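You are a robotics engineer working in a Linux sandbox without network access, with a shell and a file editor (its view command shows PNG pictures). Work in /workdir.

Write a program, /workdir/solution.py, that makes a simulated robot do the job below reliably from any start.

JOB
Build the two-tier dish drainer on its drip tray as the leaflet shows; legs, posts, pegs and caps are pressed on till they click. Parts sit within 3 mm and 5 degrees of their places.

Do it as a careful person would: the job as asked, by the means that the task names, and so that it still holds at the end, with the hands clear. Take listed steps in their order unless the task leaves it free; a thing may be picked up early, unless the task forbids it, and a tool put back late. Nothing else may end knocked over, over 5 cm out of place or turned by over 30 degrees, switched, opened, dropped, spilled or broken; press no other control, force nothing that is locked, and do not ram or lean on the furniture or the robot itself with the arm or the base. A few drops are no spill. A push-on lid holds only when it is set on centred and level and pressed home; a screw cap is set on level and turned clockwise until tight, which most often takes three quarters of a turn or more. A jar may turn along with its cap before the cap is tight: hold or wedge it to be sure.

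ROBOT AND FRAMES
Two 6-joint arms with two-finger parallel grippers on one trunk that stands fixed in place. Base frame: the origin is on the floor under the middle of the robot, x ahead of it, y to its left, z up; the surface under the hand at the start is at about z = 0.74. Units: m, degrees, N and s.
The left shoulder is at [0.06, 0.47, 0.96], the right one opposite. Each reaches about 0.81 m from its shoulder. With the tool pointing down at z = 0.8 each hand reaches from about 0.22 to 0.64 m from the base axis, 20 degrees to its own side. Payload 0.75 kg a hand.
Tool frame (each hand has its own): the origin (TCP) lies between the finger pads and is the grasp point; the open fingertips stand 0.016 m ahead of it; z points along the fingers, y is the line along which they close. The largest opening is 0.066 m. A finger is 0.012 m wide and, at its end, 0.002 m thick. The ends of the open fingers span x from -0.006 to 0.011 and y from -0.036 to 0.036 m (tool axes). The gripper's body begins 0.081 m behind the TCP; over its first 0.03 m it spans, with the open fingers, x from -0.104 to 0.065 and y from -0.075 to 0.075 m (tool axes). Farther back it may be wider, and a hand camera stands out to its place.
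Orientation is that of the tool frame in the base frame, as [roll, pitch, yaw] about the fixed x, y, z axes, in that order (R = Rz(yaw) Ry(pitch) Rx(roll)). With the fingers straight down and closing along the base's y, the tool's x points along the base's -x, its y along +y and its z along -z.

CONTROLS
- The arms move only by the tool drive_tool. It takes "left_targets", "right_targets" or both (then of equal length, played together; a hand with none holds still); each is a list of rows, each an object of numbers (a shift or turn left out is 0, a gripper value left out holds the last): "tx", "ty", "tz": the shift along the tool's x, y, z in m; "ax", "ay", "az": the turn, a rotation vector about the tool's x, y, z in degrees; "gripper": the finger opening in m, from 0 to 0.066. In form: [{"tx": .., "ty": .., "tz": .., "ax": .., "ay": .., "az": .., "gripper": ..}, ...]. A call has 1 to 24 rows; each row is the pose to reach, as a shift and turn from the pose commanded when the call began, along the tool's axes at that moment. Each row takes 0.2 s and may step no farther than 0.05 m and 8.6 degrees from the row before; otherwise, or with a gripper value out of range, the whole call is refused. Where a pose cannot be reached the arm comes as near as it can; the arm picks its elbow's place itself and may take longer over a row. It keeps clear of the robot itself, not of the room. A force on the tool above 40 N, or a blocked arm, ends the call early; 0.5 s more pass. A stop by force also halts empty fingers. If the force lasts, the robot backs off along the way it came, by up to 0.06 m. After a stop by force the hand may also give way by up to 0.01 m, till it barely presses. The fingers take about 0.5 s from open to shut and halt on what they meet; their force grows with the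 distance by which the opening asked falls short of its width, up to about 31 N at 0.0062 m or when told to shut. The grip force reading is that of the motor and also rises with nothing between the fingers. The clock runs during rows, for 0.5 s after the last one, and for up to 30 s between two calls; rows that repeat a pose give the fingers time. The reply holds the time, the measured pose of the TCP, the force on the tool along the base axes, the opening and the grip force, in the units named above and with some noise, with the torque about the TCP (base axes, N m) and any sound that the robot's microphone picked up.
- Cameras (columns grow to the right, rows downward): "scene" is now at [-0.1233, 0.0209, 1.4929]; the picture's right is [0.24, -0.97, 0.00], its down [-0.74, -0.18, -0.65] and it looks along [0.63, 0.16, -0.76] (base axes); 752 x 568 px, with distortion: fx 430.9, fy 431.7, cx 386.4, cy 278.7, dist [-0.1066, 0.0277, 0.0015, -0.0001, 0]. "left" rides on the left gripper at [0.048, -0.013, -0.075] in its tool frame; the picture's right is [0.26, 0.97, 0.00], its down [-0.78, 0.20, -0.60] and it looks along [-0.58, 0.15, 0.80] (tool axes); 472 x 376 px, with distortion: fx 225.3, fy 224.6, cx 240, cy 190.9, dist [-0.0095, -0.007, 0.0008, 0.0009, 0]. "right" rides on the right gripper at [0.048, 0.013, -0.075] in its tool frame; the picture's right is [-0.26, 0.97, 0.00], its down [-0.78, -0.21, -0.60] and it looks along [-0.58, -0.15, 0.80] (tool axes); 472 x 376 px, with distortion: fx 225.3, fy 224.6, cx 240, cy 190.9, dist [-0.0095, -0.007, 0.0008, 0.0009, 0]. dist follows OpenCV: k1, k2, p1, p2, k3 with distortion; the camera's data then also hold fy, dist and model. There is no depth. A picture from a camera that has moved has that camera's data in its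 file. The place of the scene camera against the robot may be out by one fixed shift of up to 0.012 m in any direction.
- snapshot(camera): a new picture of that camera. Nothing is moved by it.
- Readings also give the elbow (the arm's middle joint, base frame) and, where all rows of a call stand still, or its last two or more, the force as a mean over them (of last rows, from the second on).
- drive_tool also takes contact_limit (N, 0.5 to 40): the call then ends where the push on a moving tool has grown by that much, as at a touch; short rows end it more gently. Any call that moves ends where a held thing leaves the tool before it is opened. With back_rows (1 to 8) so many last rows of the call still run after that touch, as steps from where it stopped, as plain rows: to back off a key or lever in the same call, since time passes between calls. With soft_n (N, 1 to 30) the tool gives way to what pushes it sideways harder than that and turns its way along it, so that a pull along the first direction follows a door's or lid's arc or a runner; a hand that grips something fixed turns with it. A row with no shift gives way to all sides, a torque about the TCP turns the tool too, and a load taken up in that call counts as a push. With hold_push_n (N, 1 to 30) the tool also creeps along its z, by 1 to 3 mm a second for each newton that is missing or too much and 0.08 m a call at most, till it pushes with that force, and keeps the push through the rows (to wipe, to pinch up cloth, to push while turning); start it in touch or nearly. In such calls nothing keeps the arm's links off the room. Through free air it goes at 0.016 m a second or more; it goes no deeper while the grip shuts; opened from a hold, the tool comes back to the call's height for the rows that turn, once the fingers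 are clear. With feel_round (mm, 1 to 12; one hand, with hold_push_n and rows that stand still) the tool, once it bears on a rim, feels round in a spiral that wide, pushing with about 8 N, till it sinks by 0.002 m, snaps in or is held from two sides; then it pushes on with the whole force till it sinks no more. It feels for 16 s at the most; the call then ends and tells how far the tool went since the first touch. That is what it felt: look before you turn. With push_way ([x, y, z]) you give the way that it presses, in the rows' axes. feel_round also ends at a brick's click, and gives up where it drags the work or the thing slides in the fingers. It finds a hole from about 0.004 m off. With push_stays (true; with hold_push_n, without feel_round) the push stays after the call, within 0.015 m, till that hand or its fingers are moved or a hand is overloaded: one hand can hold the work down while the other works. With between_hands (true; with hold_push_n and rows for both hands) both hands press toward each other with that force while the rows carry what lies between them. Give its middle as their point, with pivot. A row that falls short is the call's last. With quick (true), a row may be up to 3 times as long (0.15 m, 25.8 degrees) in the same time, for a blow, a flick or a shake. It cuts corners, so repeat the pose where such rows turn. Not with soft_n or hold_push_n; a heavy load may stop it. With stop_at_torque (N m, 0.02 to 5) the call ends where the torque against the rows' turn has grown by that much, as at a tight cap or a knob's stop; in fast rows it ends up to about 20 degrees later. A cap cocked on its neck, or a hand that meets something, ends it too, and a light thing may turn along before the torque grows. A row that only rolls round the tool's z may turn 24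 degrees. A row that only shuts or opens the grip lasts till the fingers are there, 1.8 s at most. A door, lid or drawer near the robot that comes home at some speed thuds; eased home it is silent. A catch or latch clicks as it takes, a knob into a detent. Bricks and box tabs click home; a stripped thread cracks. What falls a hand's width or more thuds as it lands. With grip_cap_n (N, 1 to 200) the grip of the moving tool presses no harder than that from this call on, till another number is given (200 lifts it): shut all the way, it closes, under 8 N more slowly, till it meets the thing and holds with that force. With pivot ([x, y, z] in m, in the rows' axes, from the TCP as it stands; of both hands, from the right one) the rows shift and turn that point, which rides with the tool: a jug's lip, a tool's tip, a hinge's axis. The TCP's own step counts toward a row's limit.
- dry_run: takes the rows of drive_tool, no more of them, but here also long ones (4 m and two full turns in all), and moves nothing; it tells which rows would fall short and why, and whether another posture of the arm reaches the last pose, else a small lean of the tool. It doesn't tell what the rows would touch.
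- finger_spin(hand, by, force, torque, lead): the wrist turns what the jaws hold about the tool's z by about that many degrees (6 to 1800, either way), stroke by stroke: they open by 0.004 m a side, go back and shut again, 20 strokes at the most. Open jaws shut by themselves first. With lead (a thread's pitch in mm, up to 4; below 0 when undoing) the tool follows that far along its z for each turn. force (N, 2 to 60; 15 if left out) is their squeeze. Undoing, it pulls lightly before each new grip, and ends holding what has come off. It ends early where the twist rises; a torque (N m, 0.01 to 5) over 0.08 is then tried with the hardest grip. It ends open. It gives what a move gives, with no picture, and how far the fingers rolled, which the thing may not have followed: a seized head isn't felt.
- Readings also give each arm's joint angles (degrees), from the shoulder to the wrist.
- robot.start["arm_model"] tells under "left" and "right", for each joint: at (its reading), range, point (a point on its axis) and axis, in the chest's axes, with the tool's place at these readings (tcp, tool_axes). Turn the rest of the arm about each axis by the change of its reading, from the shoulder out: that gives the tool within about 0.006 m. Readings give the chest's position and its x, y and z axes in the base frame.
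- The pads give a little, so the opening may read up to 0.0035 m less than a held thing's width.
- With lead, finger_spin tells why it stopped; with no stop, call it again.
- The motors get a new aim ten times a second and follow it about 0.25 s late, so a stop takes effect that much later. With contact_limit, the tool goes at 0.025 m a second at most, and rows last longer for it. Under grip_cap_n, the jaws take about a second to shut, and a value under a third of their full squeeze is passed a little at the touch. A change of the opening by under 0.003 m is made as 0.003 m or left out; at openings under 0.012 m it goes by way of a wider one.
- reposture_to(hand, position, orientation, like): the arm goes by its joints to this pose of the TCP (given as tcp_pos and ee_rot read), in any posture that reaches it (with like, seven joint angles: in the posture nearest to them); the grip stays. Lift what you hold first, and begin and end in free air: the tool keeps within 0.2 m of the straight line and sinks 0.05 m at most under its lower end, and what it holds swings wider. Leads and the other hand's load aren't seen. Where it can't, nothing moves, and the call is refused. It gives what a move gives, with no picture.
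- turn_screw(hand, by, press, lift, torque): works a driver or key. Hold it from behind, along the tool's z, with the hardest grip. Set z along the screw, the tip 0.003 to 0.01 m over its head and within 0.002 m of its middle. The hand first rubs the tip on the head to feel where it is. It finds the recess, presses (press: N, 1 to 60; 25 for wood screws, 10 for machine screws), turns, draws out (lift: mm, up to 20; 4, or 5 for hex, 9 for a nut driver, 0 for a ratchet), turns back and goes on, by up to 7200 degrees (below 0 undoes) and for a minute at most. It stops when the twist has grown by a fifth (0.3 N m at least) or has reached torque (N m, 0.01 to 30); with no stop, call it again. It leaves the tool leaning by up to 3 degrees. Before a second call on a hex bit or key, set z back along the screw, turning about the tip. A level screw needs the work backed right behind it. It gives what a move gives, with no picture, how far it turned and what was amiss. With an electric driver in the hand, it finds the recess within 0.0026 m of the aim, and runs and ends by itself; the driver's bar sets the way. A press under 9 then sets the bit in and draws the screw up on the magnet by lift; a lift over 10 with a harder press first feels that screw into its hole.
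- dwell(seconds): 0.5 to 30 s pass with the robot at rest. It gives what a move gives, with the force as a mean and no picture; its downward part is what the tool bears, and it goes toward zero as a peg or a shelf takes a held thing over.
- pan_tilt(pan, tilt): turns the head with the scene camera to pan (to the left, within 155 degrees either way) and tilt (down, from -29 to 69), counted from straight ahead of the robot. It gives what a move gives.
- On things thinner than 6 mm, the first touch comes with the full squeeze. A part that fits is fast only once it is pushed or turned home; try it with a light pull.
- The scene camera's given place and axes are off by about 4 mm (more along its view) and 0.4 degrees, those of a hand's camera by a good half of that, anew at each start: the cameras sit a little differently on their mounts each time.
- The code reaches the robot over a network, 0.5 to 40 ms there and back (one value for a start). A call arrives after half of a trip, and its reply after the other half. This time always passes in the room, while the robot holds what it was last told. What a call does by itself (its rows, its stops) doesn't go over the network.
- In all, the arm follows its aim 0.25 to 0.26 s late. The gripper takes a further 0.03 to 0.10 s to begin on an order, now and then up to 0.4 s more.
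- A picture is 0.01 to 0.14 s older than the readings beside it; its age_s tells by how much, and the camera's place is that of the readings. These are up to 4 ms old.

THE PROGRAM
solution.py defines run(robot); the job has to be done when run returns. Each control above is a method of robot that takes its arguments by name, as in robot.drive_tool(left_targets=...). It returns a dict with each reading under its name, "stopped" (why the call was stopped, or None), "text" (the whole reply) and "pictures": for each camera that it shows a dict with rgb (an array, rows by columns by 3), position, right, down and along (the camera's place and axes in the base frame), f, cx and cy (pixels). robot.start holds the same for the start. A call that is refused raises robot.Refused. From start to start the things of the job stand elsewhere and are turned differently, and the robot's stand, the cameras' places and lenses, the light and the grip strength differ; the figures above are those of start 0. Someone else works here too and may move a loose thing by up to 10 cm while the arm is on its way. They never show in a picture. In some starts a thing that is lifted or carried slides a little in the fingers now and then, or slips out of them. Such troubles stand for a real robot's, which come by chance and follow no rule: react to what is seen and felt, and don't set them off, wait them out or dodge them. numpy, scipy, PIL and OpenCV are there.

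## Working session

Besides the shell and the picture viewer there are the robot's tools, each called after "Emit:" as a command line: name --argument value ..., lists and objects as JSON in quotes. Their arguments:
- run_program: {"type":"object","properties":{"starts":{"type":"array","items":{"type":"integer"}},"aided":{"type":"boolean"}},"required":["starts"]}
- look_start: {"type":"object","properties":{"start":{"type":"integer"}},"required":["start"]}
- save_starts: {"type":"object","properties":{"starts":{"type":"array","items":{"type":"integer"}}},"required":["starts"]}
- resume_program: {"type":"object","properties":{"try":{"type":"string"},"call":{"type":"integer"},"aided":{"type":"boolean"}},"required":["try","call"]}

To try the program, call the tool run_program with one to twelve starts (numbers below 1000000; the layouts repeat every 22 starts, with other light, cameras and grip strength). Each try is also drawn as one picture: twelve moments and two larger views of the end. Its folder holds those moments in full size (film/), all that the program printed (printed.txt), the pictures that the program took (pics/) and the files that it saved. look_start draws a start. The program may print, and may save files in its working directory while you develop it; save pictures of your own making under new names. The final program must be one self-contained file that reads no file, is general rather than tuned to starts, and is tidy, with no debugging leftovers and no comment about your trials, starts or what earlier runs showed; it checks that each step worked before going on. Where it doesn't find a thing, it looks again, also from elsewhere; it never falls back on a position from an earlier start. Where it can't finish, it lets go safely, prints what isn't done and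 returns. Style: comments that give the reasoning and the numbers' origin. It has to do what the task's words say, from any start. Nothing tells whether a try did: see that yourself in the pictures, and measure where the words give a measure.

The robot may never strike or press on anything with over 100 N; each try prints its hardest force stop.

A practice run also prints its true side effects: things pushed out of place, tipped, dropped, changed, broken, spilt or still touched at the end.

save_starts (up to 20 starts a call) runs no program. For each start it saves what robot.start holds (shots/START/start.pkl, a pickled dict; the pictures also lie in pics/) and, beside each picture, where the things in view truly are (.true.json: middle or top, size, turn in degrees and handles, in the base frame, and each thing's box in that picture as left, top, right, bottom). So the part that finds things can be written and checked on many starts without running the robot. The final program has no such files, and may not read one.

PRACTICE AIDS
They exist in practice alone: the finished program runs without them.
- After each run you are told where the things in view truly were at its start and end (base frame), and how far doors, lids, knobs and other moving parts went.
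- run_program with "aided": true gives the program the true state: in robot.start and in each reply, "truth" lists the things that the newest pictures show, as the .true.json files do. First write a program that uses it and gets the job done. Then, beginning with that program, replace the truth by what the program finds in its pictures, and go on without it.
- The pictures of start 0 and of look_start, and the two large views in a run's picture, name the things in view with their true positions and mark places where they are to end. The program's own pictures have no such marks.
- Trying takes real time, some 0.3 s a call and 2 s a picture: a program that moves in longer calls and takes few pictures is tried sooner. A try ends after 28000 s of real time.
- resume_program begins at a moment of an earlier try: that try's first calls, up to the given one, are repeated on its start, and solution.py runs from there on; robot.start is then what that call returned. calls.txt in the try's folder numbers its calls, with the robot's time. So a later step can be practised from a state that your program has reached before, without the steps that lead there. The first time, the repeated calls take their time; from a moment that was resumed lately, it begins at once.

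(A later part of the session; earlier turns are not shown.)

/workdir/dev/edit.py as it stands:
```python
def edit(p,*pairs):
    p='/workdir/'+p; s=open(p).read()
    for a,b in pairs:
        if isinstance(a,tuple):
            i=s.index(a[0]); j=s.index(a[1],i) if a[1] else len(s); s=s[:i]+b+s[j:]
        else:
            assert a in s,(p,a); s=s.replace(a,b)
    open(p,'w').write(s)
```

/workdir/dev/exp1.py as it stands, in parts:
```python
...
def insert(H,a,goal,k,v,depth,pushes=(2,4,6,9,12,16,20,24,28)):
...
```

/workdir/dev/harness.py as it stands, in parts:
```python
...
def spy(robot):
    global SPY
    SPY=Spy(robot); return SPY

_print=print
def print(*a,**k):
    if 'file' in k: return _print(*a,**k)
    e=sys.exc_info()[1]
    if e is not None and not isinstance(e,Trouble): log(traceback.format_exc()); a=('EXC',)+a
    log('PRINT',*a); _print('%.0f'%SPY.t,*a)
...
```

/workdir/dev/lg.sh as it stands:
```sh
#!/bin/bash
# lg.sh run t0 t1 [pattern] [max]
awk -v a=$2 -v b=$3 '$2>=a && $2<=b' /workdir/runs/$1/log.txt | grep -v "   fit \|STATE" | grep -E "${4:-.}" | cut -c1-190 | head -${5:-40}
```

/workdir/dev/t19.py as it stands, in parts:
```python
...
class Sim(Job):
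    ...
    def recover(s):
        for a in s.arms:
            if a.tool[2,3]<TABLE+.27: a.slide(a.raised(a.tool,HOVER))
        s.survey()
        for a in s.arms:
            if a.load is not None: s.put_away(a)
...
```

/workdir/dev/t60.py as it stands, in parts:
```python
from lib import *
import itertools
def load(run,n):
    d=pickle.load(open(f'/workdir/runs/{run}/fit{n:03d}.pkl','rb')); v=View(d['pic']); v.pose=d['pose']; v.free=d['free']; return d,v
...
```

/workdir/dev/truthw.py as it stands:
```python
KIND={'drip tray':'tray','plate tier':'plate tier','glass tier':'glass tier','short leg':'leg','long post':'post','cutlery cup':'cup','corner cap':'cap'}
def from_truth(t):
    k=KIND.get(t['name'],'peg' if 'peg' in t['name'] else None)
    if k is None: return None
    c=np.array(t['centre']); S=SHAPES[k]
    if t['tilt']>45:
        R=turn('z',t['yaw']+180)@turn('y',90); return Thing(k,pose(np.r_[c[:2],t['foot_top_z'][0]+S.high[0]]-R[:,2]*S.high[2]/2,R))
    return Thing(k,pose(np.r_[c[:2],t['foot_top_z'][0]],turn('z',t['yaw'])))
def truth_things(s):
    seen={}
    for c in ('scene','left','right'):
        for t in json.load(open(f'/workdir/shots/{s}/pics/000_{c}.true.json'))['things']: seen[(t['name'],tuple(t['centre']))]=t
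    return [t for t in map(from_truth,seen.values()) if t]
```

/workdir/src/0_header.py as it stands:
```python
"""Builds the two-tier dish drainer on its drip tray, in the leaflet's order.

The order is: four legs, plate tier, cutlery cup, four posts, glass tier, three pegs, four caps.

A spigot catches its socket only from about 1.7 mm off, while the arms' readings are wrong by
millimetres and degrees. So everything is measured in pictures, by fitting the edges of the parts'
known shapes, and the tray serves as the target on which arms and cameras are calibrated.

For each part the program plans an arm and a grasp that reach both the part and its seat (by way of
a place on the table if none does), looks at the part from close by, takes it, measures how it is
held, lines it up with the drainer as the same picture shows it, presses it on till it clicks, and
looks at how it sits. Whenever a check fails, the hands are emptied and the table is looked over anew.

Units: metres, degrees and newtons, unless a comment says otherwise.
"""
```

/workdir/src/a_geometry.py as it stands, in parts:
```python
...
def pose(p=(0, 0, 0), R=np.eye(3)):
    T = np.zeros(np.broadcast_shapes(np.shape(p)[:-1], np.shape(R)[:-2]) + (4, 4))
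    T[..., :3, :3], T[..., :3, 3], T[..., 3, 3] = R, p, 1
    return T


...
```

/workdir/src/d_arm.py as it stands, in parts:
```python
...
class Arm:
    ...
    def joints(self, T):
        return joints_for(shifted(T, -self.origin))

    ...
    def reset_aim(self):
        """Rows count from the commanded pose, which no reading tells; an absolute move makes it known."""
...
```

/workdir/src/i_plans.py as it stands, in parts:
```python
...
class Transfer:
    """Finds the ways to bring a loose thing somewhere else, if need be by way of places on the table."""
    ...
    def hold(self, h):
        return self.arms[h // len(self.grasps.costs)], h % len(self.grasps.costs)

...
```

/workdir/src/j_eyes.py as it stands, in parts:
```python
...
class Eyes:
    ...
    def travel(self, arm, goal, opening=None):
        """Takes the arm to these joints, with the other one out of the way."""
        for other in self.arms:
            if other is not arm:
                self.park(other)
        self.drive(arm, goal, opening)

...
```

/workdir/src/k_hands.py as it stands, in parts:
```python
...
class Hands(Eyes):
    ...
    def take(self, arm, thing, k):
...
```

View /tmp/a.png

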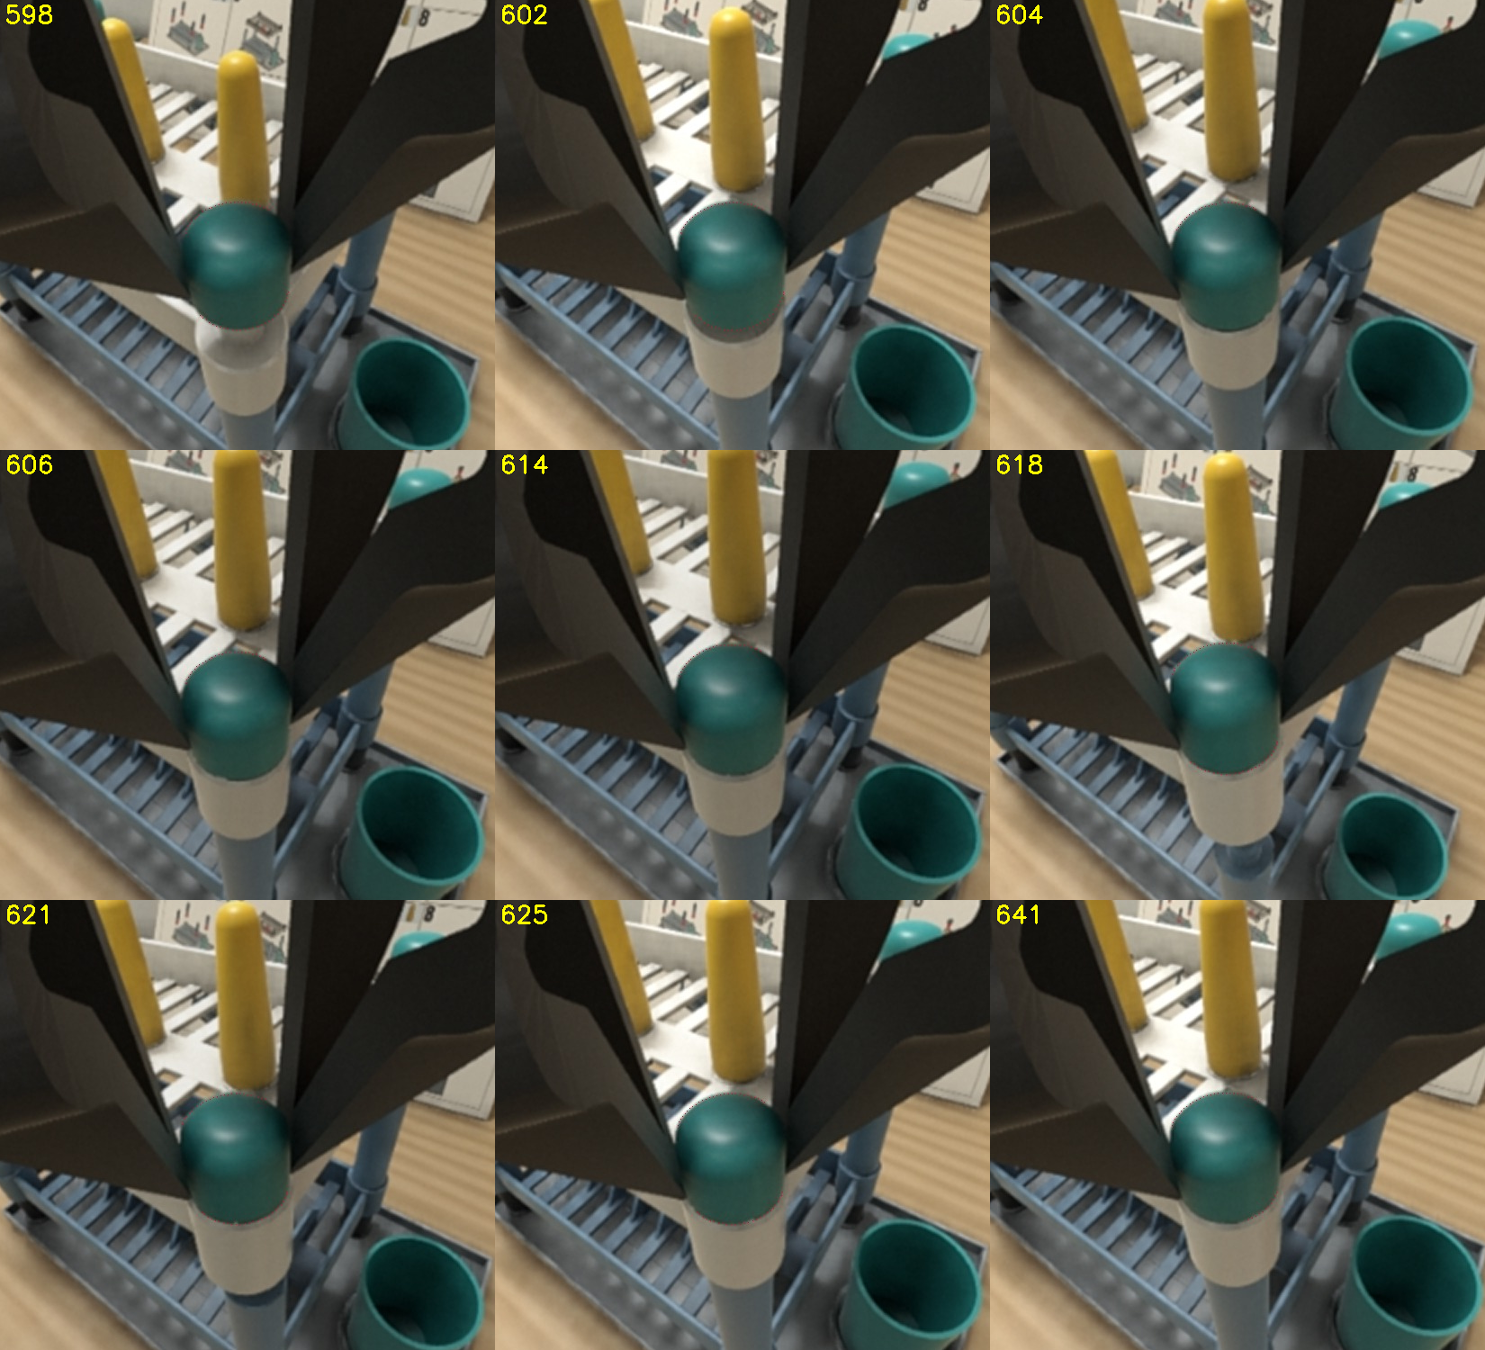

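```bash
cd /workdir && python - <<'E'
import glob,re
n=0
for f in sorted(glob.glob('runs/*/log.txt')):
    if f<'runs/020': continue
    L=open(f,errors='ignore').read().split('\n'); kind=None; pushes=[]
    for i,l in enumerate(L):
        m=re.search(r'===== MOVE (\w+).*?(\w+ lean -?\d+)',l)
        if m: kind=m.groups()
        if 'start q' in l: pushes=[]
        m=re.search(r'push ([\d.]+) at \[(.*?)\] axis \[(.*?)\] F \[(.*?)\]',l)
        if m: pushes.append((m.group(1),m.group(2).split()[-1],m.group(4).split()[-1],m.group(3)))
        if ' pressed True' in l: n+=1
        if ' pressed False' in l:
            nxt=next((x for x in L[i+1:] if 'PRINT' in x or 'pressed' in x or 'heard' in x),'')
            print(f[5:-8],l.split()[0],kind,[p[1] for p in pushes[-5:]],pushes[-1][0],'F',pushes[-1][2],'axis',pushes[-1][3],'->',nxt[11:75])
print(n)
E
sed -n 150,200p src/d_arm.py; grep -rh "heard" runs/03*/log.txt | sed 's/.*heard/heard/' | sort | uniq -c | sort -rn | head -12; grep -rl "snapshot" runs/00[1-9]*/printed.txt | head
```

```text
020_start72 306 None ['13.', '12.9', '12.8', '12.4', '12.'] 30.0 F 35. axis  0.8 -0.1 ->    [drive_tool] None | heard: snap
022_start74 447 ('glass', 'right lean 54') ['0.7', '0.8', '0.6', '0.5', '0.5'] 8 F 12.6 axis -0.7  1.5 ->  pressed False
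022_start74 470 ('glass', 'right lean 54') ['-0.8', '-0.8', '-0.8', '-0.9', '-0.9'] 8 F 13.9 axis -2.1  0.8 -> PRINT Looking the work over: the glass tier does not go home
026_start199 616 ('cap', 'right lean 24') ['6.9', '6.7', '6.', '6.3', '6.6'] 30 F 37.9 axis -15.9  25.7 -> PRINT Looking the work over: the cap has slid too far in the fin
038_start512 74 ('leg', 'right lean 58') ['9.5', '9.2', '8.7', '3.7'] 9 F 10.8 axis 17.3 -6.3 ->    [drive_tool] None | heard: snap
038_start512 500 ('peg', 'right lean -42') ['0.2', '0.', '-0.2', '-0.2', '-0.2'] 30 F 31.3 axis -1.2 -0.7 ->    [drive_tool] None | heard: pop
038_start514 556 ('cap', 'left lean 24') ['7.8', '1.1', '1.5', '1.3'] 3 F 6.4 axis -8.2 -0.8 ->    [drive_tool] None | heard: snap
040_start518 104 ('cap', 'left lean -45') ['0.8', '0.5', '0.3', '0.', '-0.3'] 30 F 38. axis 0.  0.5 -> PRINT Looking the work over: the cap has slid too far in the fin
044_start511 615 ('cap', 'right lean 12') ['-1.1', '-1.2', '-1.9', '-2.', '-2.'] 25 F 34.1 axis  1.  -1.2 ->  pressed False
044_start511 642 ('cap', 'right lean 12') ['1.2', '1.', '1.', '0.8', '0.7'] 25 F 34.9 axis  2.4 -3.4 -> PRINT Looking the work over: the cap does not go home
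968

    def room(self, q, give=0):
        """Degrees to the nearest limit of a joint; negative or nan where the pose cannot be taken."""
        read = q - self.errors[:6]
        return (np.minimum(read - JOINT_LOW, JOINT_HIGH - read) + give * JOINT_GIVE).min(-1)

    def hulls(self):
        """The corners of convex bodies that hold the whole arm."""
        elbow, wrist, tool = chain(self.q)
        joints, cube = np.array([-0.15 * UP, 0 * UP, elbow, wrist]) + self.origin, grid(*[(-0.06, 0.06)] * 3)
        hand = np.vstack(BODY + both_fingers(np.vstack(FINGER), self.opening))
        if self.load is not None:
            hand = np.vstack([hand, apply(self.load.pose, self.load.shape.corners)])
        return [np.vstack([a + cube, b + cube]) for a, b in zip(joints, joints[1:])] + [
            (apply(self.tool, hand)[:, None] + cube / 5).reshape(-1, 3)]

    def lag_terms(self, q, way):
        load = gravity_load(q)
        return np.c_[np.ones(6), load, -way, -way * np.abs(load)]

    def send(self, aims, opening=None):
        """Drives through these commanded joints, one row each."""
        for first in range(0, len(aims), 24):
            batch = np.array(aims[first:first + 24])
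            steps = to_six(inv(chain(self.aim)[2]) @ chain(batch)[2]) / np.repeat([1, DEG], 3)
            rows = [dict(zip(("tx", "ty", "tz", "ax", "ay", "az"), map(float, step))) for step in steps]
            if opening is not None:
                rows = [dict(row, gripper=float(opening)) for row in rows]
            held = self.opening
            self.take_in(self.robot.drive_tool(**{self.name + "_targets": rows}))
            self.aim = batch[-1]
            self.clicked |= any(line.startswith("heard") and ("snap" in line or "click" in line)
                                for line in self.reply["text"].splitlines())
            stopped = self.reply["stopped"] or "out of reach" in self.reply["text"] and "out of reach"
            if stopped:
                self.aim = None
            if self.load is not None and (self.opening < 0.5 * held or "left the tool" in str(stopped)):
                lost, self.load = self.load, None
                raise Trouble(f"the {lost.kind} slipped out of the {self.name} hand")
            if stopped:
                raise Trouble(f"the {self.name} arm stopped: {stopped}")

    def follow(self, waypoints, opening=None, pace=1.0, push=None):
        """Goes through these true joints, at this share of the top speed.

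        Each joint is aimed beyond its goal by its sag and friction. push: a force (base axes)
        that the tool is to exert at the last waypoint; the joints' springs are wound up for it.
        """
        before = at = self.reading
        aims, way = [], np.zeros(6)
        for goal in np.array(waypoints) - self.errors[:6]:
    445 heard: snap
      2 heard: thud
      1 heard: thud / stopped in row 11 (right hand): the held thing left the tool; the commanded pose is now the measured one
      1 heard: pop
```

```bash
cd /workdir && dev/lg.sh 042_start514 845 1500 "MOVE|loose|PRINT|INJECT|heard" 60 | cut -c1-135; echo; dev/lg.sh 041_start514 885 1230 "MOVE|loose|PRINT|INJECT|heard" 30 | cut -c1-135
cat > solution.py <<'E'
exec(open('/workdir/dev/harness.py').read())
def run(robot):
    global FAULT
    FAULT=np.random.default_rng(0); CONF['drop']={}
    J=Job(spy(robot)); J.recover()
    for kind in ('leg','leg'):
        ts=[Transfer(J.arms,J.world,t) for t in J.loose if t.kind==kind]; t=min(ts,key=lambda t:t.first.min()); arm,k=t.hold(np.argmin(t.first))
        J.take(arm,t.thing,k); J.travel(arm,arm.joints(pose((0.4,0.4*arm.side,1.2),DOWN)))
        r=robot.drive_tool(**{arm.name+'_targets':[dict(tx=0.003,gripper=arm.opening+0.004)]}); arm.load=None; arm.aim=None
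        H=lambda r:[l for l in r['text'].split('\n') if not l.startswith(('left_','right_','chest','head '))]
        _print('drive',H(r)); time.sleep(1.5)
        _print('snap',robot.snapshot(camera='scene')['text'][:300]); _print('next',H(robot.drive_tool(**{arm.name+'_targets':[dict(tx=-0.003)]}))); arm.reset_aim()
E
```

```text
482  849.5 INJECT drop at row 1 of 8
483  851.0    [drive_tool] left the tool | heard: thud
483  851.0 PRINT Looking the work over: the cap slipped out of the left hand
488  858.2 ===== MOVE cap [546.2 146.  920.5] axis [ 0. -0.  1.] left lean 42 at [0, 0, 10] to seat [-145.    65.   195.7]
490  867.6 PRINT Looking the work over: the cap is not where it was
494  875.2 ===== MOVE cap [546.2 145.8 920.4] axis [ 0. -0.  1.] left lean -32 at [0, 0, 10] to seat [-145.    65.   195.7]
496  884.9  loose [539.4 146.1 919.8] hd 135 lead 0.00 truth- [ 3.6 -0.1  0.2] tilt 100
496  884.9 PRINT Looking the work over: the left hand has no room
500  894.9 ===== MOVE cap [ 279.2 -129.9  750.4] axis [-0.  0.  1.] left lean 24 at [0, 0, 10] to seat [-145.    65.   195.7]
503  908.5  loose [ 279.1 -129.3  749.6] hd 110 lead 0.00 truth- [ 2.9 -0.7  1.4] tilt 0
505  913.5  loose [ 279.2 -129.4  749.7] hd 134 lead 0.00 truth- [ 2.8 -0.6  1.3] tilt 0
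507  918.5  loose [ 279.4 -129.4  749.5] hd 139 lead 0.00 truth- [ 2.6 -0.6  1.5] tilt 0
512  927.8 INJECT drop at row 8 of 24
513  930.9    [drive_tool] left the tool | heard: thud
513  930.9 PRINT Looking the work over: the cap slipped out of the left hand
519  940.1 ===== MOVE cap [ 330.8 -187.8  750.5] axis [-0.  0.  1.] left lean -42 at [0, 0, 10] to seat [-145.    65.   195.7]
522  954.2  loose [ 331.4 -188.1  749.5] hd 88 lead 0.00 truth- [ 2.6 -0.9  1.5] tilt 0
524  959.1  loose [ 331.3 -187.9  749.8] hd 78 lead 0.00 truth- [ 2.7 -1.1  1.2] tilt 0
528  977.0  loose [ 331.5 -187.8  750. ] hd 113 lead 0.00 truth- [ 2.5 -1.2  1. ] tilt 0
532  991.7  loose [ 331.5 -187.9  749.7] hd 114 lead 0.00 truth- [ 2.5 -1.1  1.3] tilt 0
548 1020.5    [drive_tool] None | heard: snap
553 1024.5 ===== MOVE cap [ 453.1 -134.3  750.5] axis [-0. -0.  1.] right lean 42 at [0, 0, 10] to seat [ 75.   65.  195.7]
558 1040.9  loose [ 452.6 -136.2  749.6] hd -87 lead 0.00 truth- [3.4 1.2 1.4] tilt 0
560 1046.4  loose [ 452.3 -137.3  751. ] hd -131 lead 0.00 truth- [ 3.7  2.3 -0. ] tilt 0
582 1081.2    [drive_tool] None | heard: snap
587 1085.0 ===== MOVE cap [539.4 146.1 919.8] axis [-0.7  0.7  0. ] left lean -48 at [0, 0, 10] to seat [-145.   -65.   195.7]
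591 1099.3  loose [543.  143.6 921.7] hd 45 lead 0.00 truth- [ 1.   1.4 -1.7] tilt 99
594 1109.4  loose [540.8 145.7 917.9] hd 132 lead 0.00 truth- [ 3.2 -0.7  2.1] tilt 99
594 1109.4 PRINT Looking the work over: the left hand has no room
598 1119.5 ===== MOVE cap [540.8 145.7 917.9] axis [-0.7  0.7 -0.1] left lean 52 at [0, 0, 10] tip to [480, 350, 740][0.0, 0.0, 1.0] > 
600 1130.8  loose [541.4 144.4 912.8] hd 136 lead 0.00 truth- [2.6 0.6 7.2] tilt 99
600 1130.8 PRINT Looking the work over: the left hand has no room
604 1141.2 ===== MOVE cap [ 571.2 -332.2  750.3] axis [ 0. -0.  1.] right lean 24 at [0, 0, 10] to seat [ 75.  -65.  195.7]
606 1149.2  loose [ 564.7 -330.1  750.6] hd 51 lead 0.00 truth- [5.3 1.1 1.4] tilt 90
606 1149.2 PRINT Looking the work over: the right hand has no room
610 1158.7 ===== MOVE cap [ 564.7 -330.1  750.6] axis [0.6 0.8 0.1] right lean -66 at [0, 0, 10] to seat [ 75.  -65.  195.7]
612 1165.9  loose [ 561.6 -332.9  751.1] hd -83 lead 0.00 truth- [8.4 3.9 0.9] tilt 90
612 1165.9 PRINT Looking the work over: the right hand has no room
616 1175.6 ===== MOVE cap [ 561.6 -332.9  751.1] axis [ 0.  -0.1  1. ] right lean -24 at [0, 0, 10] to seat [ 75.  -65.  195.7]
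618 1183.9  loose [ 565.8 -329.4  752. ] hd 50 lead 0.00 truth- [ 4.2  0.4 -0. ] tilt 90
618 1183.9 PRINT Looking the work over: the right hand has no room
622 1193.9 ===== MOVE cap [ 565.8 -329.4  752. ] axis [0.6 0.8 0.1] right lean -78 at [0, 0, 10] to seat [ 75.  -65.  195.7]
624 1201.2  loose [ 564.8 -329.7  750.6] hd 48 lead 0.00 truth- [5.2 0.7 1.4] tilt 90
647 1238.2    [drive_tool] None | heard: snap
652 1242.6 PRINT Looking the work over: no cap can be brought to its seat
656 1270.3 ===== MOVE cap [547.8 145.9 920.5] axis [ 0. -0.  1.] left lean 38 at [0, 0, 10] to seat [-145.   -65.   195.7]
658 1277.8 PRINT Looking the work over: the cap is not where it was
662 1285.2 ===== MOVE cap [547.7 145.9 920.5] axis [ 0. -0.  1.] left lean 12 at [0, 0, 10] to seat [-145.   -65.   195.7]
664 1292.6  loose [542.1 145.4 918.1] hd 134 lead 0.00 truth- [ 1.9 -0.4  1.9] tilt 99
664 1292.6 PRINT Looking the work over: the left hand has no room
668 1303.1 ===== MOVE cap [542.1 145.4 918.1] axis [-0.7  0.7 -0. ] left lean 52 at [0, 0, 10] tip to [480, 350, 740][0.0, 0.0, 1.0] > 
670 1314.1  loose [541.  145.8 915.8] hd 132 lead 0.00 truth- [ 3.  -0.8  4.2] tilt 99
677 1327.9 INJECT drop at row 4 of 24
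678 1330.7    [drive_tool] left the tool | heard: thud
678 1330.7 PRINT Looking the work over: the cap slipped out of the left hand
685 1339.7 ===== MOVE cap [534.3 144.5 922. ] axis [-0.3  0.9 -0. ] left lean -58 at [0, 0, 10] to seat [-145.   -65.   195.7]
687 1347.1 PRINT Looking the work over: the cap is not where it was
751 1480.0 PRINT Looking the work over: no cap can be brought to its seat
755 1489.5 PRINT built 17 of 18, cpu 163

506  886.1 INJECT drop at row 19 of 24
507  891.5    [drive_tool] left the tool | heard: thud, thud, thud
507  891.5 PRINT Looking the work over: the cap slipped out of the right hand
535  941.0 ===== MOVE cap [ 280.  -130.7  750.4] axis [-0.  0.  1.] left lean 24 at [0, 0, 10] to seat [-145.   -65.   195.7]
539  955.1  loose [ 279.3 -129.6  749.6] hd 115 lead 0.00 truth- [ 2.7 -0.4  1.4] tilt 0
541  960.5  loose [ 279.1 -129.7  749.7] hd 132 lead 0.00 truth- [ 2.9 -0.3  1.3] tilt 0
564  995.1    [drive_tool] None | heard: snap
568  998.3 ===== MOVE cap [ 330.8 -187.8  750.5] axis [-0.  0.  1.] right lean 24 at [0, 0, 10] to seat [ 75.  -65.  195.7]
571 1009.0  loose [ 328.7 -187.   750.1] hd 89 lead 0.00 truth- [ 5.3 -2.   0.9] tilt 0
573 1014.1  loose [ 328.7 -186.8  750. ] hd 95 lead 0.00 truth- [ 5.3 -2.2  1. ] tilt 0
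575 1019.4  loose [ 328.6 -186.9  749.9] hd 113 lead 0.00 truth- [ 5.4 -2.1  1.1] tilt 0
577 1024.6  loose [ 328.6 -186.5  750. ] hd 103 lead 0.00 truth- [ 5.4 -2.5  1. ] tilt 0
583 1035.5 PRINT Looking the work over: the cap slipped out of the right hand
584 1036.2 INJECT drop at row 1 of 1
585 1037.1 PRINT Looking the work over: the right arm stopped: left the tool
624 1103.4 ===== MOVE cap [ 325.8 -159.8  750.5] axis [-0.  0.  1.] right lean -24 at [0, 0, 10] to seat [ 75.  -65.  195.7]
626 1107.6  loose [ 320.  -156.2  750.8] hd 168 lead 0.00 truth- [ 4.  -1.8  1.2] tilt 90
626 1107.6 PRINT Looking the work over: the right hand has no room
667 1179.0 ===== MOVE cap [ 320.  -156.2  750.8] axis [-1.   0.2  0.1] right lean -48 at [0, 0, 10] to seat [ 75.  -65.  195.7]
669 1185.2  loose [ 319.8 -156.6  750.7] hd 167 lead 0.00 truth- [ 4.2 -1.4  1.3] tilt 90
690 1219.1    [drive_tool] None | heard: snap
691 1220.2    [drive_tool] None | heard: pop
695 1223.1 PRINT Looking the work over: no cap can be brought to its seat
```

Emit:
run_program --starts '[514]' --aided true

```text
start 514: the program crashed; ended at 168 s after 64 calls; force stops 0; side effects: none; picture: runs/045_start514/film.png
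truly, at the start (base frame, m): drip tray middle [0.513, 0.076, 0.751], turned -91.0 degrees; cutlery cup middle [0.576, -0.351, 0.783], turned -180.0 degrees; plate tier middle [0.44, 0.392, 0.761], turned -90.0 degrees; glass tier middle [0.396, -0.369, 0.761], turned 117.0 degrees; short leg middle [0.368, 0.024, 0.75], turned 4.0 degrees; long post middle [0.568, 0.467, 0.801], turned -83.0 degrees; corner cap middle [0.334, -0.189, 0.751], turned 3.0 degrees; short leg middle [0.3, 0.352, 0.75], turned 54.0 degrees; long post middle [0.575, 0.41, 0.801], turned -83.0 degrees; corner cap middle [0.282, -0.13, 0.751], turned 94.0 degrees; short leg middle [0.292, 0.139, 0.75], turned 94.0 degrees; long post middle [0.582, 0.352, 0.801], turned -83.0 degrees; corner cap middle [0.456, -0.135, 0.751], turned 147.0 degrees; short leg middle [0.317, 0.248, 0.75], turned -51.0 degrees; long post middle [0.589, 0.294, 0.801], turned -83.0 degrees; corner cap middle [0.365, 0.141, 0.751], turned -125.0 degrees
truly, at the end (base frame, m): drip tray middle [0.513, 0.076, 0.751], turned -91.0 degrees; cutlery cup middle [0.576, -0.351, 0.783], turned -180.0 degrees; plate tier middle [0.44, 0.392, 0.761], turned -90.0 degrees; glass tier middle [0.396, -0.369, 0.761], turned 117.0 degrees; short leg middle [0.39, 0.413, 0.754], turned 22.0 degrees; long post middle [0.568, 0.467, 0.801], turned -83.0 degrees; corner cap middle [0.334, -0.189, 0.751], turned 3.0 degrees; short leg middle [0.3, 0.352, 0.75], turned 54.0 degrees; long post middle [0.575, 0.41, 0.801], turned -83.0 degrees; corner cap middle [0.282, -0.13, 0.751], turned 94.0 degrees; short leg middle [0.259, 0.059, 0.751], turned -161.0 degrees; long post middle [0.582, 0.352, 0.801], turned -83.0 degrees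; corner cap middle [0.456, -0.135, 0.751], turned 147.0 degrees; short leg middle [0.317, 0.248, 0.75], turned -51.0 degrees; long post middle [0.589, 0.294, 0.801], turned -83.0 degrees; corner cap middle [0.365, 0.141, 0.751], turned -125.0 degrees
drive ['time: 154.8', "left joints allow a turn about the tool's z of: [180.0, -160.0]", 'heard: thud']
snap taken
next ['time: 157.1', "left joints allow a turn about the tool's z of: [180.0, -160.0]"]
Traceback (most recent call last):
  File "solution.py", line 8, in run
    J.take(arm,t.thing,k); J.travel(arm,arm.joints(pose((0.4,0.4*arm.side,1.2),DOWN)))
    ~~~~~~^^^^^^^^^^^^^^^
  File "/workdir/src/k_hands.py", line 46, in take
    tool = self.close_on(arm, thing, grasps.poses[k], width)
  File "<string>", line 66, in g
  File "/workdir/src/k_hands.py", line 34, in close_on
    self.see_loose(arm, thing)
    ~~~~~~~~~~~~~~^^^^^^^^^^^^
  File "<string>", line 66, in g
  File "/workdir/src/j_eyes.py", line 232, in see_loose
    raise Trouble(f"the {thing.kind} is not where it was")
<run_path>.Trouble: the leg is not where it was
```

```bash
cd /workdir && cp dev/solution_dev.py solution.py; dev/lg.sh 041_start514 1024 1036 . 30 | cut -c1-150; dev/lg.sh 041_start514 1186 1223 . 40 | cut -c1-150; dev/lg.sh 038_start512 0 2000 . 2000 | awk '$1>=470 && $1<=520' | cut -c1-150;  sed -n 200,266p src/d_arm.py
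```

```text
577 1024.6  loose [ 328.6 -186.5  750. ] hd 103 lead 0.00 truth- [ 5.4 -2.5  1. ] tilt 0
580 1031.9  closed 22.5 off [ 1.7  1.2 -0.3 -0.3  0.1  0.2] q [ 58.2  36.5 102.2 -27.1  57.1 136.2]
582 1033.8  load open 22.5 F 33 truth- [ 5.4 -1.9 -0.2] tilt 0
583 1035.5    [drive_tool] stopped in row 5 (right hand): the held thing left the tool; the commanded pose is now the measured one | stopped in row 5 
583 1035.5 PRINT Looking the work over: the cap slipped out of the right hand
674 1195.9  closed 22.5 off [ 0.2  1.1  1.1 -0.1 -0.2 -0.1] q [ 68.6  34.3 115.2 -62.5  44.4 133.3]
676 1197.9  load open 22.5 F 33 truth- [ 5.  -2.   0.2] tilt 90
679 1207.7  load open 22.5 F 33 truth- [3.7 0.6 0.3] tilt 2
679 1207.7  load open 22.5 F 33 truth- [3.7 0.6 0.2] tilt 2
681 1209.5  load open 22.5 F 33 truth- [3.4 0.8 0.6] tilt 3
682 1211.8    start q [38.3 36.  68.4 50.  58.4 98.6] at [-0.6 -0.2 15.1] axis [ 0.1 -0.1] F [-3.2 -2.  -1.7] open 22.5
685 1214.6    push 2 at [ 0.7 -1.1  2.8] axis [-0.3  0.7] F [-0.9  0.2  0. ] open 22.5
687 1216.2    push 6 at [ 0.1 -0.8 -0. ] axis [0.2 0.8] F [-0.9 -2.1  9.6] open 22.5
689 1217.7    push 9 at [ 0.5 -0.4  0.6] axis [-0.8  1.3] F [-1.9 -2.  14.7] open 22.5
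690 1219.1    [drive_tool] None | heard: snap
690 1219.1    push 12 at [ 0.2 -0.1  0.3] axis [-0.7  1.2] F [-1.7 -1.9 18.5] open 22.5
691 1220.2    [drive_tool] None | heard: pop
691 1220.2  pressed True
471  868.5  load open 19.6 F 24 truth- None
471  868.5  load open 19.6 F 24 truth- None
473  870.5  load open 19.6 F 24 truth- None
476  876.9    start q [ 34.4  33.5  69.6  41.7  56.3 109.4] at [ 0.2  0.4 16. ] axis [-0.1 -0.1] F [-2.2 -2.   0. ] open 19.6
479  879.6    push 2 at [0.  0.6 8.9] axis [-2.2  0.7] F [1.2 0.5 4.6] open 19.6
481  881.2    push 3.5 at [-0.1  0.6  6.3] axis [-2.   0.8] F [0.4 1.  4.8] open 19.6
483  882.5    push 3 at [-0.2  0.6  5.8] axis [-1.9  0.9] F [ 0.8 -0.3  6.8] open 19.6
485  883.9    push 3 at [-0.3  0.2  5.1] axis [-1.7  1.1] F [1.8 0.7 8.4] open 19.6
487  885.4    push 6 at [-0.2  0.1  4.5] axis [-1.1  0.6] F [ 3.3  1.4 11.7] open 19.6
489  886.9    push 9 at [-0.3  0.1  2.6] axis [1.2 0.5] F [ 3.2  1.8 10.8] open 19.6
491  888.5    push 12 at [-0.3  0.   0.2] axis [2.2 0.6] F [ 1.8  1.5 16.1] open 19.6
493  890.0    push 16 at [0.1 0.2 0. ] axis [0.9 0.4] F [ 3.6  3.1 19.6] open 19.6
495  891.6    push 20 at [ 0.4  0.4 -0.2] axis [-0.5  0.2] F [ 3.5  2.1 24.8] open 19.9
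497  893.1    push 25 at [ 0.5  0.4 -0.2] axis [-0.9 -0.1] F [ 3.1  2.8 25.5] open 20.7
499  894.9    push 30 at [ 0.8  0.7 -0.2] axis [-1.2 -0.7] F [ 1.6  0.2 31.3] open 21.6
500  896.4  pressed False
503  910.3    [drive_tool] None | heard: pop
507  921.8  load open 21.0 F 24 truth- None
509  927.2  load open 21.0 F 25 truth- None
509  927.2  load open 21.0 F 25 truth- None
512  931.2  load open 21.0 F 24 truth- None
514  935.6    start q [  50.1   47.2   37.5  -11.4   84.9 -148. ] at [-0.7 -0.5 15.4] axis [-0.3 -0. ] F [-1.7 -2.7  0.3] open 21.0
517  938.7    push 2 at [-0.4  0.1  8.7] axis [-0.6 -0.4] F [-2.8 -2.9  3.4] open 21.0
519  940.2    push 3.5 at [-0.2  0.2  4.7] axis [-0.7 -0.8] F [-1.8 -1.4  6.6] open 21.0
        for goal in np.array(waypoints) - self.errors[:6]:
            before = np.where(np.abs(goal - at) > 0.12, at, before)   # where each joint last set out from
            way, at = np.clip((goal - before) / 0.12, -1, 1), goal
            aims.append(goal - (self.lag_terms(goal, way) * self.lag).sum(1))
        if push is not None:
            wound = jacobian(at)[:3].T @ push / STIFFNESS
            aims[-1] = at + wound - (self.lag_terms(at, np.clip(wound / 0.5, -1, 1)) * self.lag).sum(1)
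        rows = [self.aim]
        for aim in aims:
            fine = chain(np.linspace(rows[-1], aim, 21))[2]
            steps = to_six(inv(fine[:-1]) @ fine[1:])
            # A row may be 0.05 m and 8.6 degrees long.
            count = 20 * max(length(steps[:, :3]).max() / 0.048, length(steps[:, 3:]).max() / (8.3 * DEG)) / pace
            rows += list(np.linspace(rows[-1], aim, int(count) + 2)[1:])
        self.send(rows[1:] + rows[-1:] * 2, opening)   # two still rows let the joints come to rest
        if push is None:
            self.learn(way, np.abs(self.reading - before))

    def learn(self, way, moved):
        """A Kalman step on the lag of those joints that slid up to their rest in free air."""
        terms = block_diag(*self.lag_terms(self.reading, way))
        # The rule holds only locally: after a long way, its constant part has to be learnt anew.
        self.lag_spread += np.diag(np.tile([0.02 ** 2 + 0.1 ** 2 * min(moved.max() / 20, 1), 0, 0, 0], 6))
        miss = self.reading - self.aim - terms @ self.lag.ravel()
        # A joint that stuck tells something only if it should have slid.
        slid = (np.abs(way) == 1) & ((moved > 0.1) | (miss * way < 0))
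        scatter = np.linalg.solve(jacobian(self.reading) * DEG, np.diag(SCATTER))[slid]
        terms, miss = terms[slid], miss[slid]
        trust = np.linalg.inv(terms @ self.lag_spread @ terms.T + scatter @ scatter.T + 0.05 ** 2 * np.eye(len(miss)))
        if miss @ trust @ miss < 50:
            gain = self.lag_spread @ terms.T @ trust
            self.lag += (gain @ miss).reshape(6, 4)
            self.lag_spread -= gain @ terms @ self.lag_spread

    def slide(self, T, pace=0.25, push=None, via=()):
        """Takes the tool straight to pose T."""
        count = int(length(T[:3, 3] - self.tool[:3, 3]) / 0.02) + 1
        waypoints = self.joints(np.array([*via, *between(self.tool, T, np.arange(1, count + 1) / count)]))
        if not (self.room(waypoints, 3) > 0).all():
            raise Trouble(f"the {self.name} arm cannot go straight on")
        self.follow(waypoints, None, pace, push)

    def settle(self, T, within=0.8 * MM, point=(0, 0, 0)):
        """Corrects until this point of the tool is about that near to its place; returns how far it is off.

        In a stretched arm the tool's scatter is half a degree at the elbow, which shoulder and wrist
        make up for only if none of them sticks. So the hand is drawn in a little and comes anew.
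        """
        inward = unit((self.origin - T[:3, 3]) * (1, 1, 0))
        aside = np.cross(UP, inward)
        for tries in range(6):
            off = apply(self.tool, point) - apply(T, point)
            twist = length(to_six(inv(T) @ self.tool)[3:]) / DEG
            if max(length(off * (1, 1, 0.5)) / within, twist / 0.7) < 1 + 0.15 * tries or tries == 5:
                return length(off)
            across = np.sign(off @ aside) * (abs(off @ aside) > 0.5 * MM)   # so that the waist slides too
            back = shifted(T, 2.5 * MM * (inward + UP) + 2 * MM * across * aside)
            self.slide(T, via=[back, back])

    def raised(self, T, by):
        """Pose T raised by so much, or by as much of it as the joints allow."""
        poses = shifted(T, np.linspace(0, by, 9)[:, None] * UP)
        return poses[int(np.cumprod(self.room(self.joints(poses[1:]), 1) > 0).sum())]

    def grip(self, opening):
        self.send([self.aim], opening)
```

```bash
cd /workdir && python - <<'E'
import glob,re,collections,numpy as np
H=collections.defaultdict(list)
for f in sorted(glob.glob('runs/03*/log.txt')):
    kind=None; snap=False
    for l in open(f,errors='ignore'):
        m=re.search(r'===== MOVE (\w+)',l)
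        if m: kind=m.group(1)
        if 'heard: snap' in l: snap=True
        m=re.search(r'push ([\d.]+) at \[(.*?)\] axis \[(.*?)\] F \[(.*?)\]',l)
        if m and snap: H[kind].append((float(m.group(1)),float(m.group(2).split()[-1]),float(m.group(4).split()[-1]),np.hypot(*map(float,m.group(3).split())))); snap=False
for k,v in H.items():
    v=np.array(v); print(k,len(v),*[n+str(np.percentile(v[:,i],[0,5,50,95,100]).round(1)) for i,n in enumerate(('push','height','F','lean'))])
E
python - <<'E'
import sys; sys.path.insert(0,'/workdir/dev')
from edit import edit
edit('src/0_header.py',('import itertools\n','import itertools\n')) if False else None
E
grep -n "^import\|^from" src/*.py; sed -n 92,110p src/d_arm.py
```

```text
leg 144 push[ 6.  9.  9. 12. 16.] height[-5.8 -4.3 -0.9  0.2  1. ] F[ 4.7 12.6 15.8 18.7 20.2] lean[0.1 0.3 1.4 4.2 6.5]
post 140 push[ 6.  9.  9. 12. 12.] height[-1.9 -1.   0.3  2.1  2.7] F[11.5 13.6 16.  18.6 21. ] lean[0.1 0.2 0.9 2.8 4.8]
peg 69 push[ 9.  9.  9. 12. 16.] height[-2.  -1.4 -0.2  1.   1.4] F[10.1 12.1 14.3 17.5 20.3] lean[0.3 0.3 1.2 3.1 8.1]
cap 92 push[ 3.  3.  6.  9. 12.] height[-2.  -1.1  0.6  2.6  3.5] F[ 5.4  7.2 11.5 16.4 21.1] lean[0.1 0.2 1.3 4.4 6.7]
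src/a_geometry.py:1:import itertools
src/a_geometry.py:2:from collections import defaultdict
src/a_geometry.py:4:import cv2
src/a_geometry.py:5:import numpy as np
src/a_geometry.py:6:from scipy import ndimage
src/a_geometry.py:7:from scipy.linalg import block_diag
src/a_geometry.py:8:from scipy.optimize import linear_sum_assignment
src/a_geometry.py:9:from scipy.sparse.csgraph import dijkstra
src/a_geometry.py:10:from scipy.spatial import ConvexHull, cKDTree
src/a_geometry.py:11:from scipy.spatial.transform import Rotation
        self.side = 1 if name == "left" else -1
        self.mirror = np.array([-self.side, 1, 1, -self.side, 1, -self.side])
        self.shoulder = np.array([0.06, 0.47 * self.side, 0.96])
        # What the calibration finds: joint offsets, the camera's place on the hand, the shoulder's shift.
        self.errors = np.zeros(15)
        self.take_in(robot.start)
        self.mount = from_six(np.array(CAMERA_MOUNT[name]) * np.repeat([MM, DEG], 3))
        self.aim = None      # the commanded joints; unknown at first and after a stop
        self.unsure = True   # whether that is a guess
        self.load = None     # the part in the fingers
        self.source = None   # where that was taken from
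        self.clicked = False
        self.mishaps = defaultdict(float)   # for each kind of part, what its grasps cost more for having failed
        self.looks = self.views = 0   # pictures taken, and those of them that served to calibrate
        # A joint comes to rest at aim + a + b load - way (c + d |load|), in degrees; learnt while moving.
        self.lag = np.array([[0, 0, 0.26, 0], [0, 0.13, 0.12, 0.07], [0, 0.12, 0.33, 0.03],
                             [0, 0.2, 0.1, 0], [0, 0.2, 0.05, 0], [0, 0, 0.15, 0]])
        self.lag_spread = np.diag(np.tile([0.1, 0.04, 0.1, 0.03], 6)) ** 2
```

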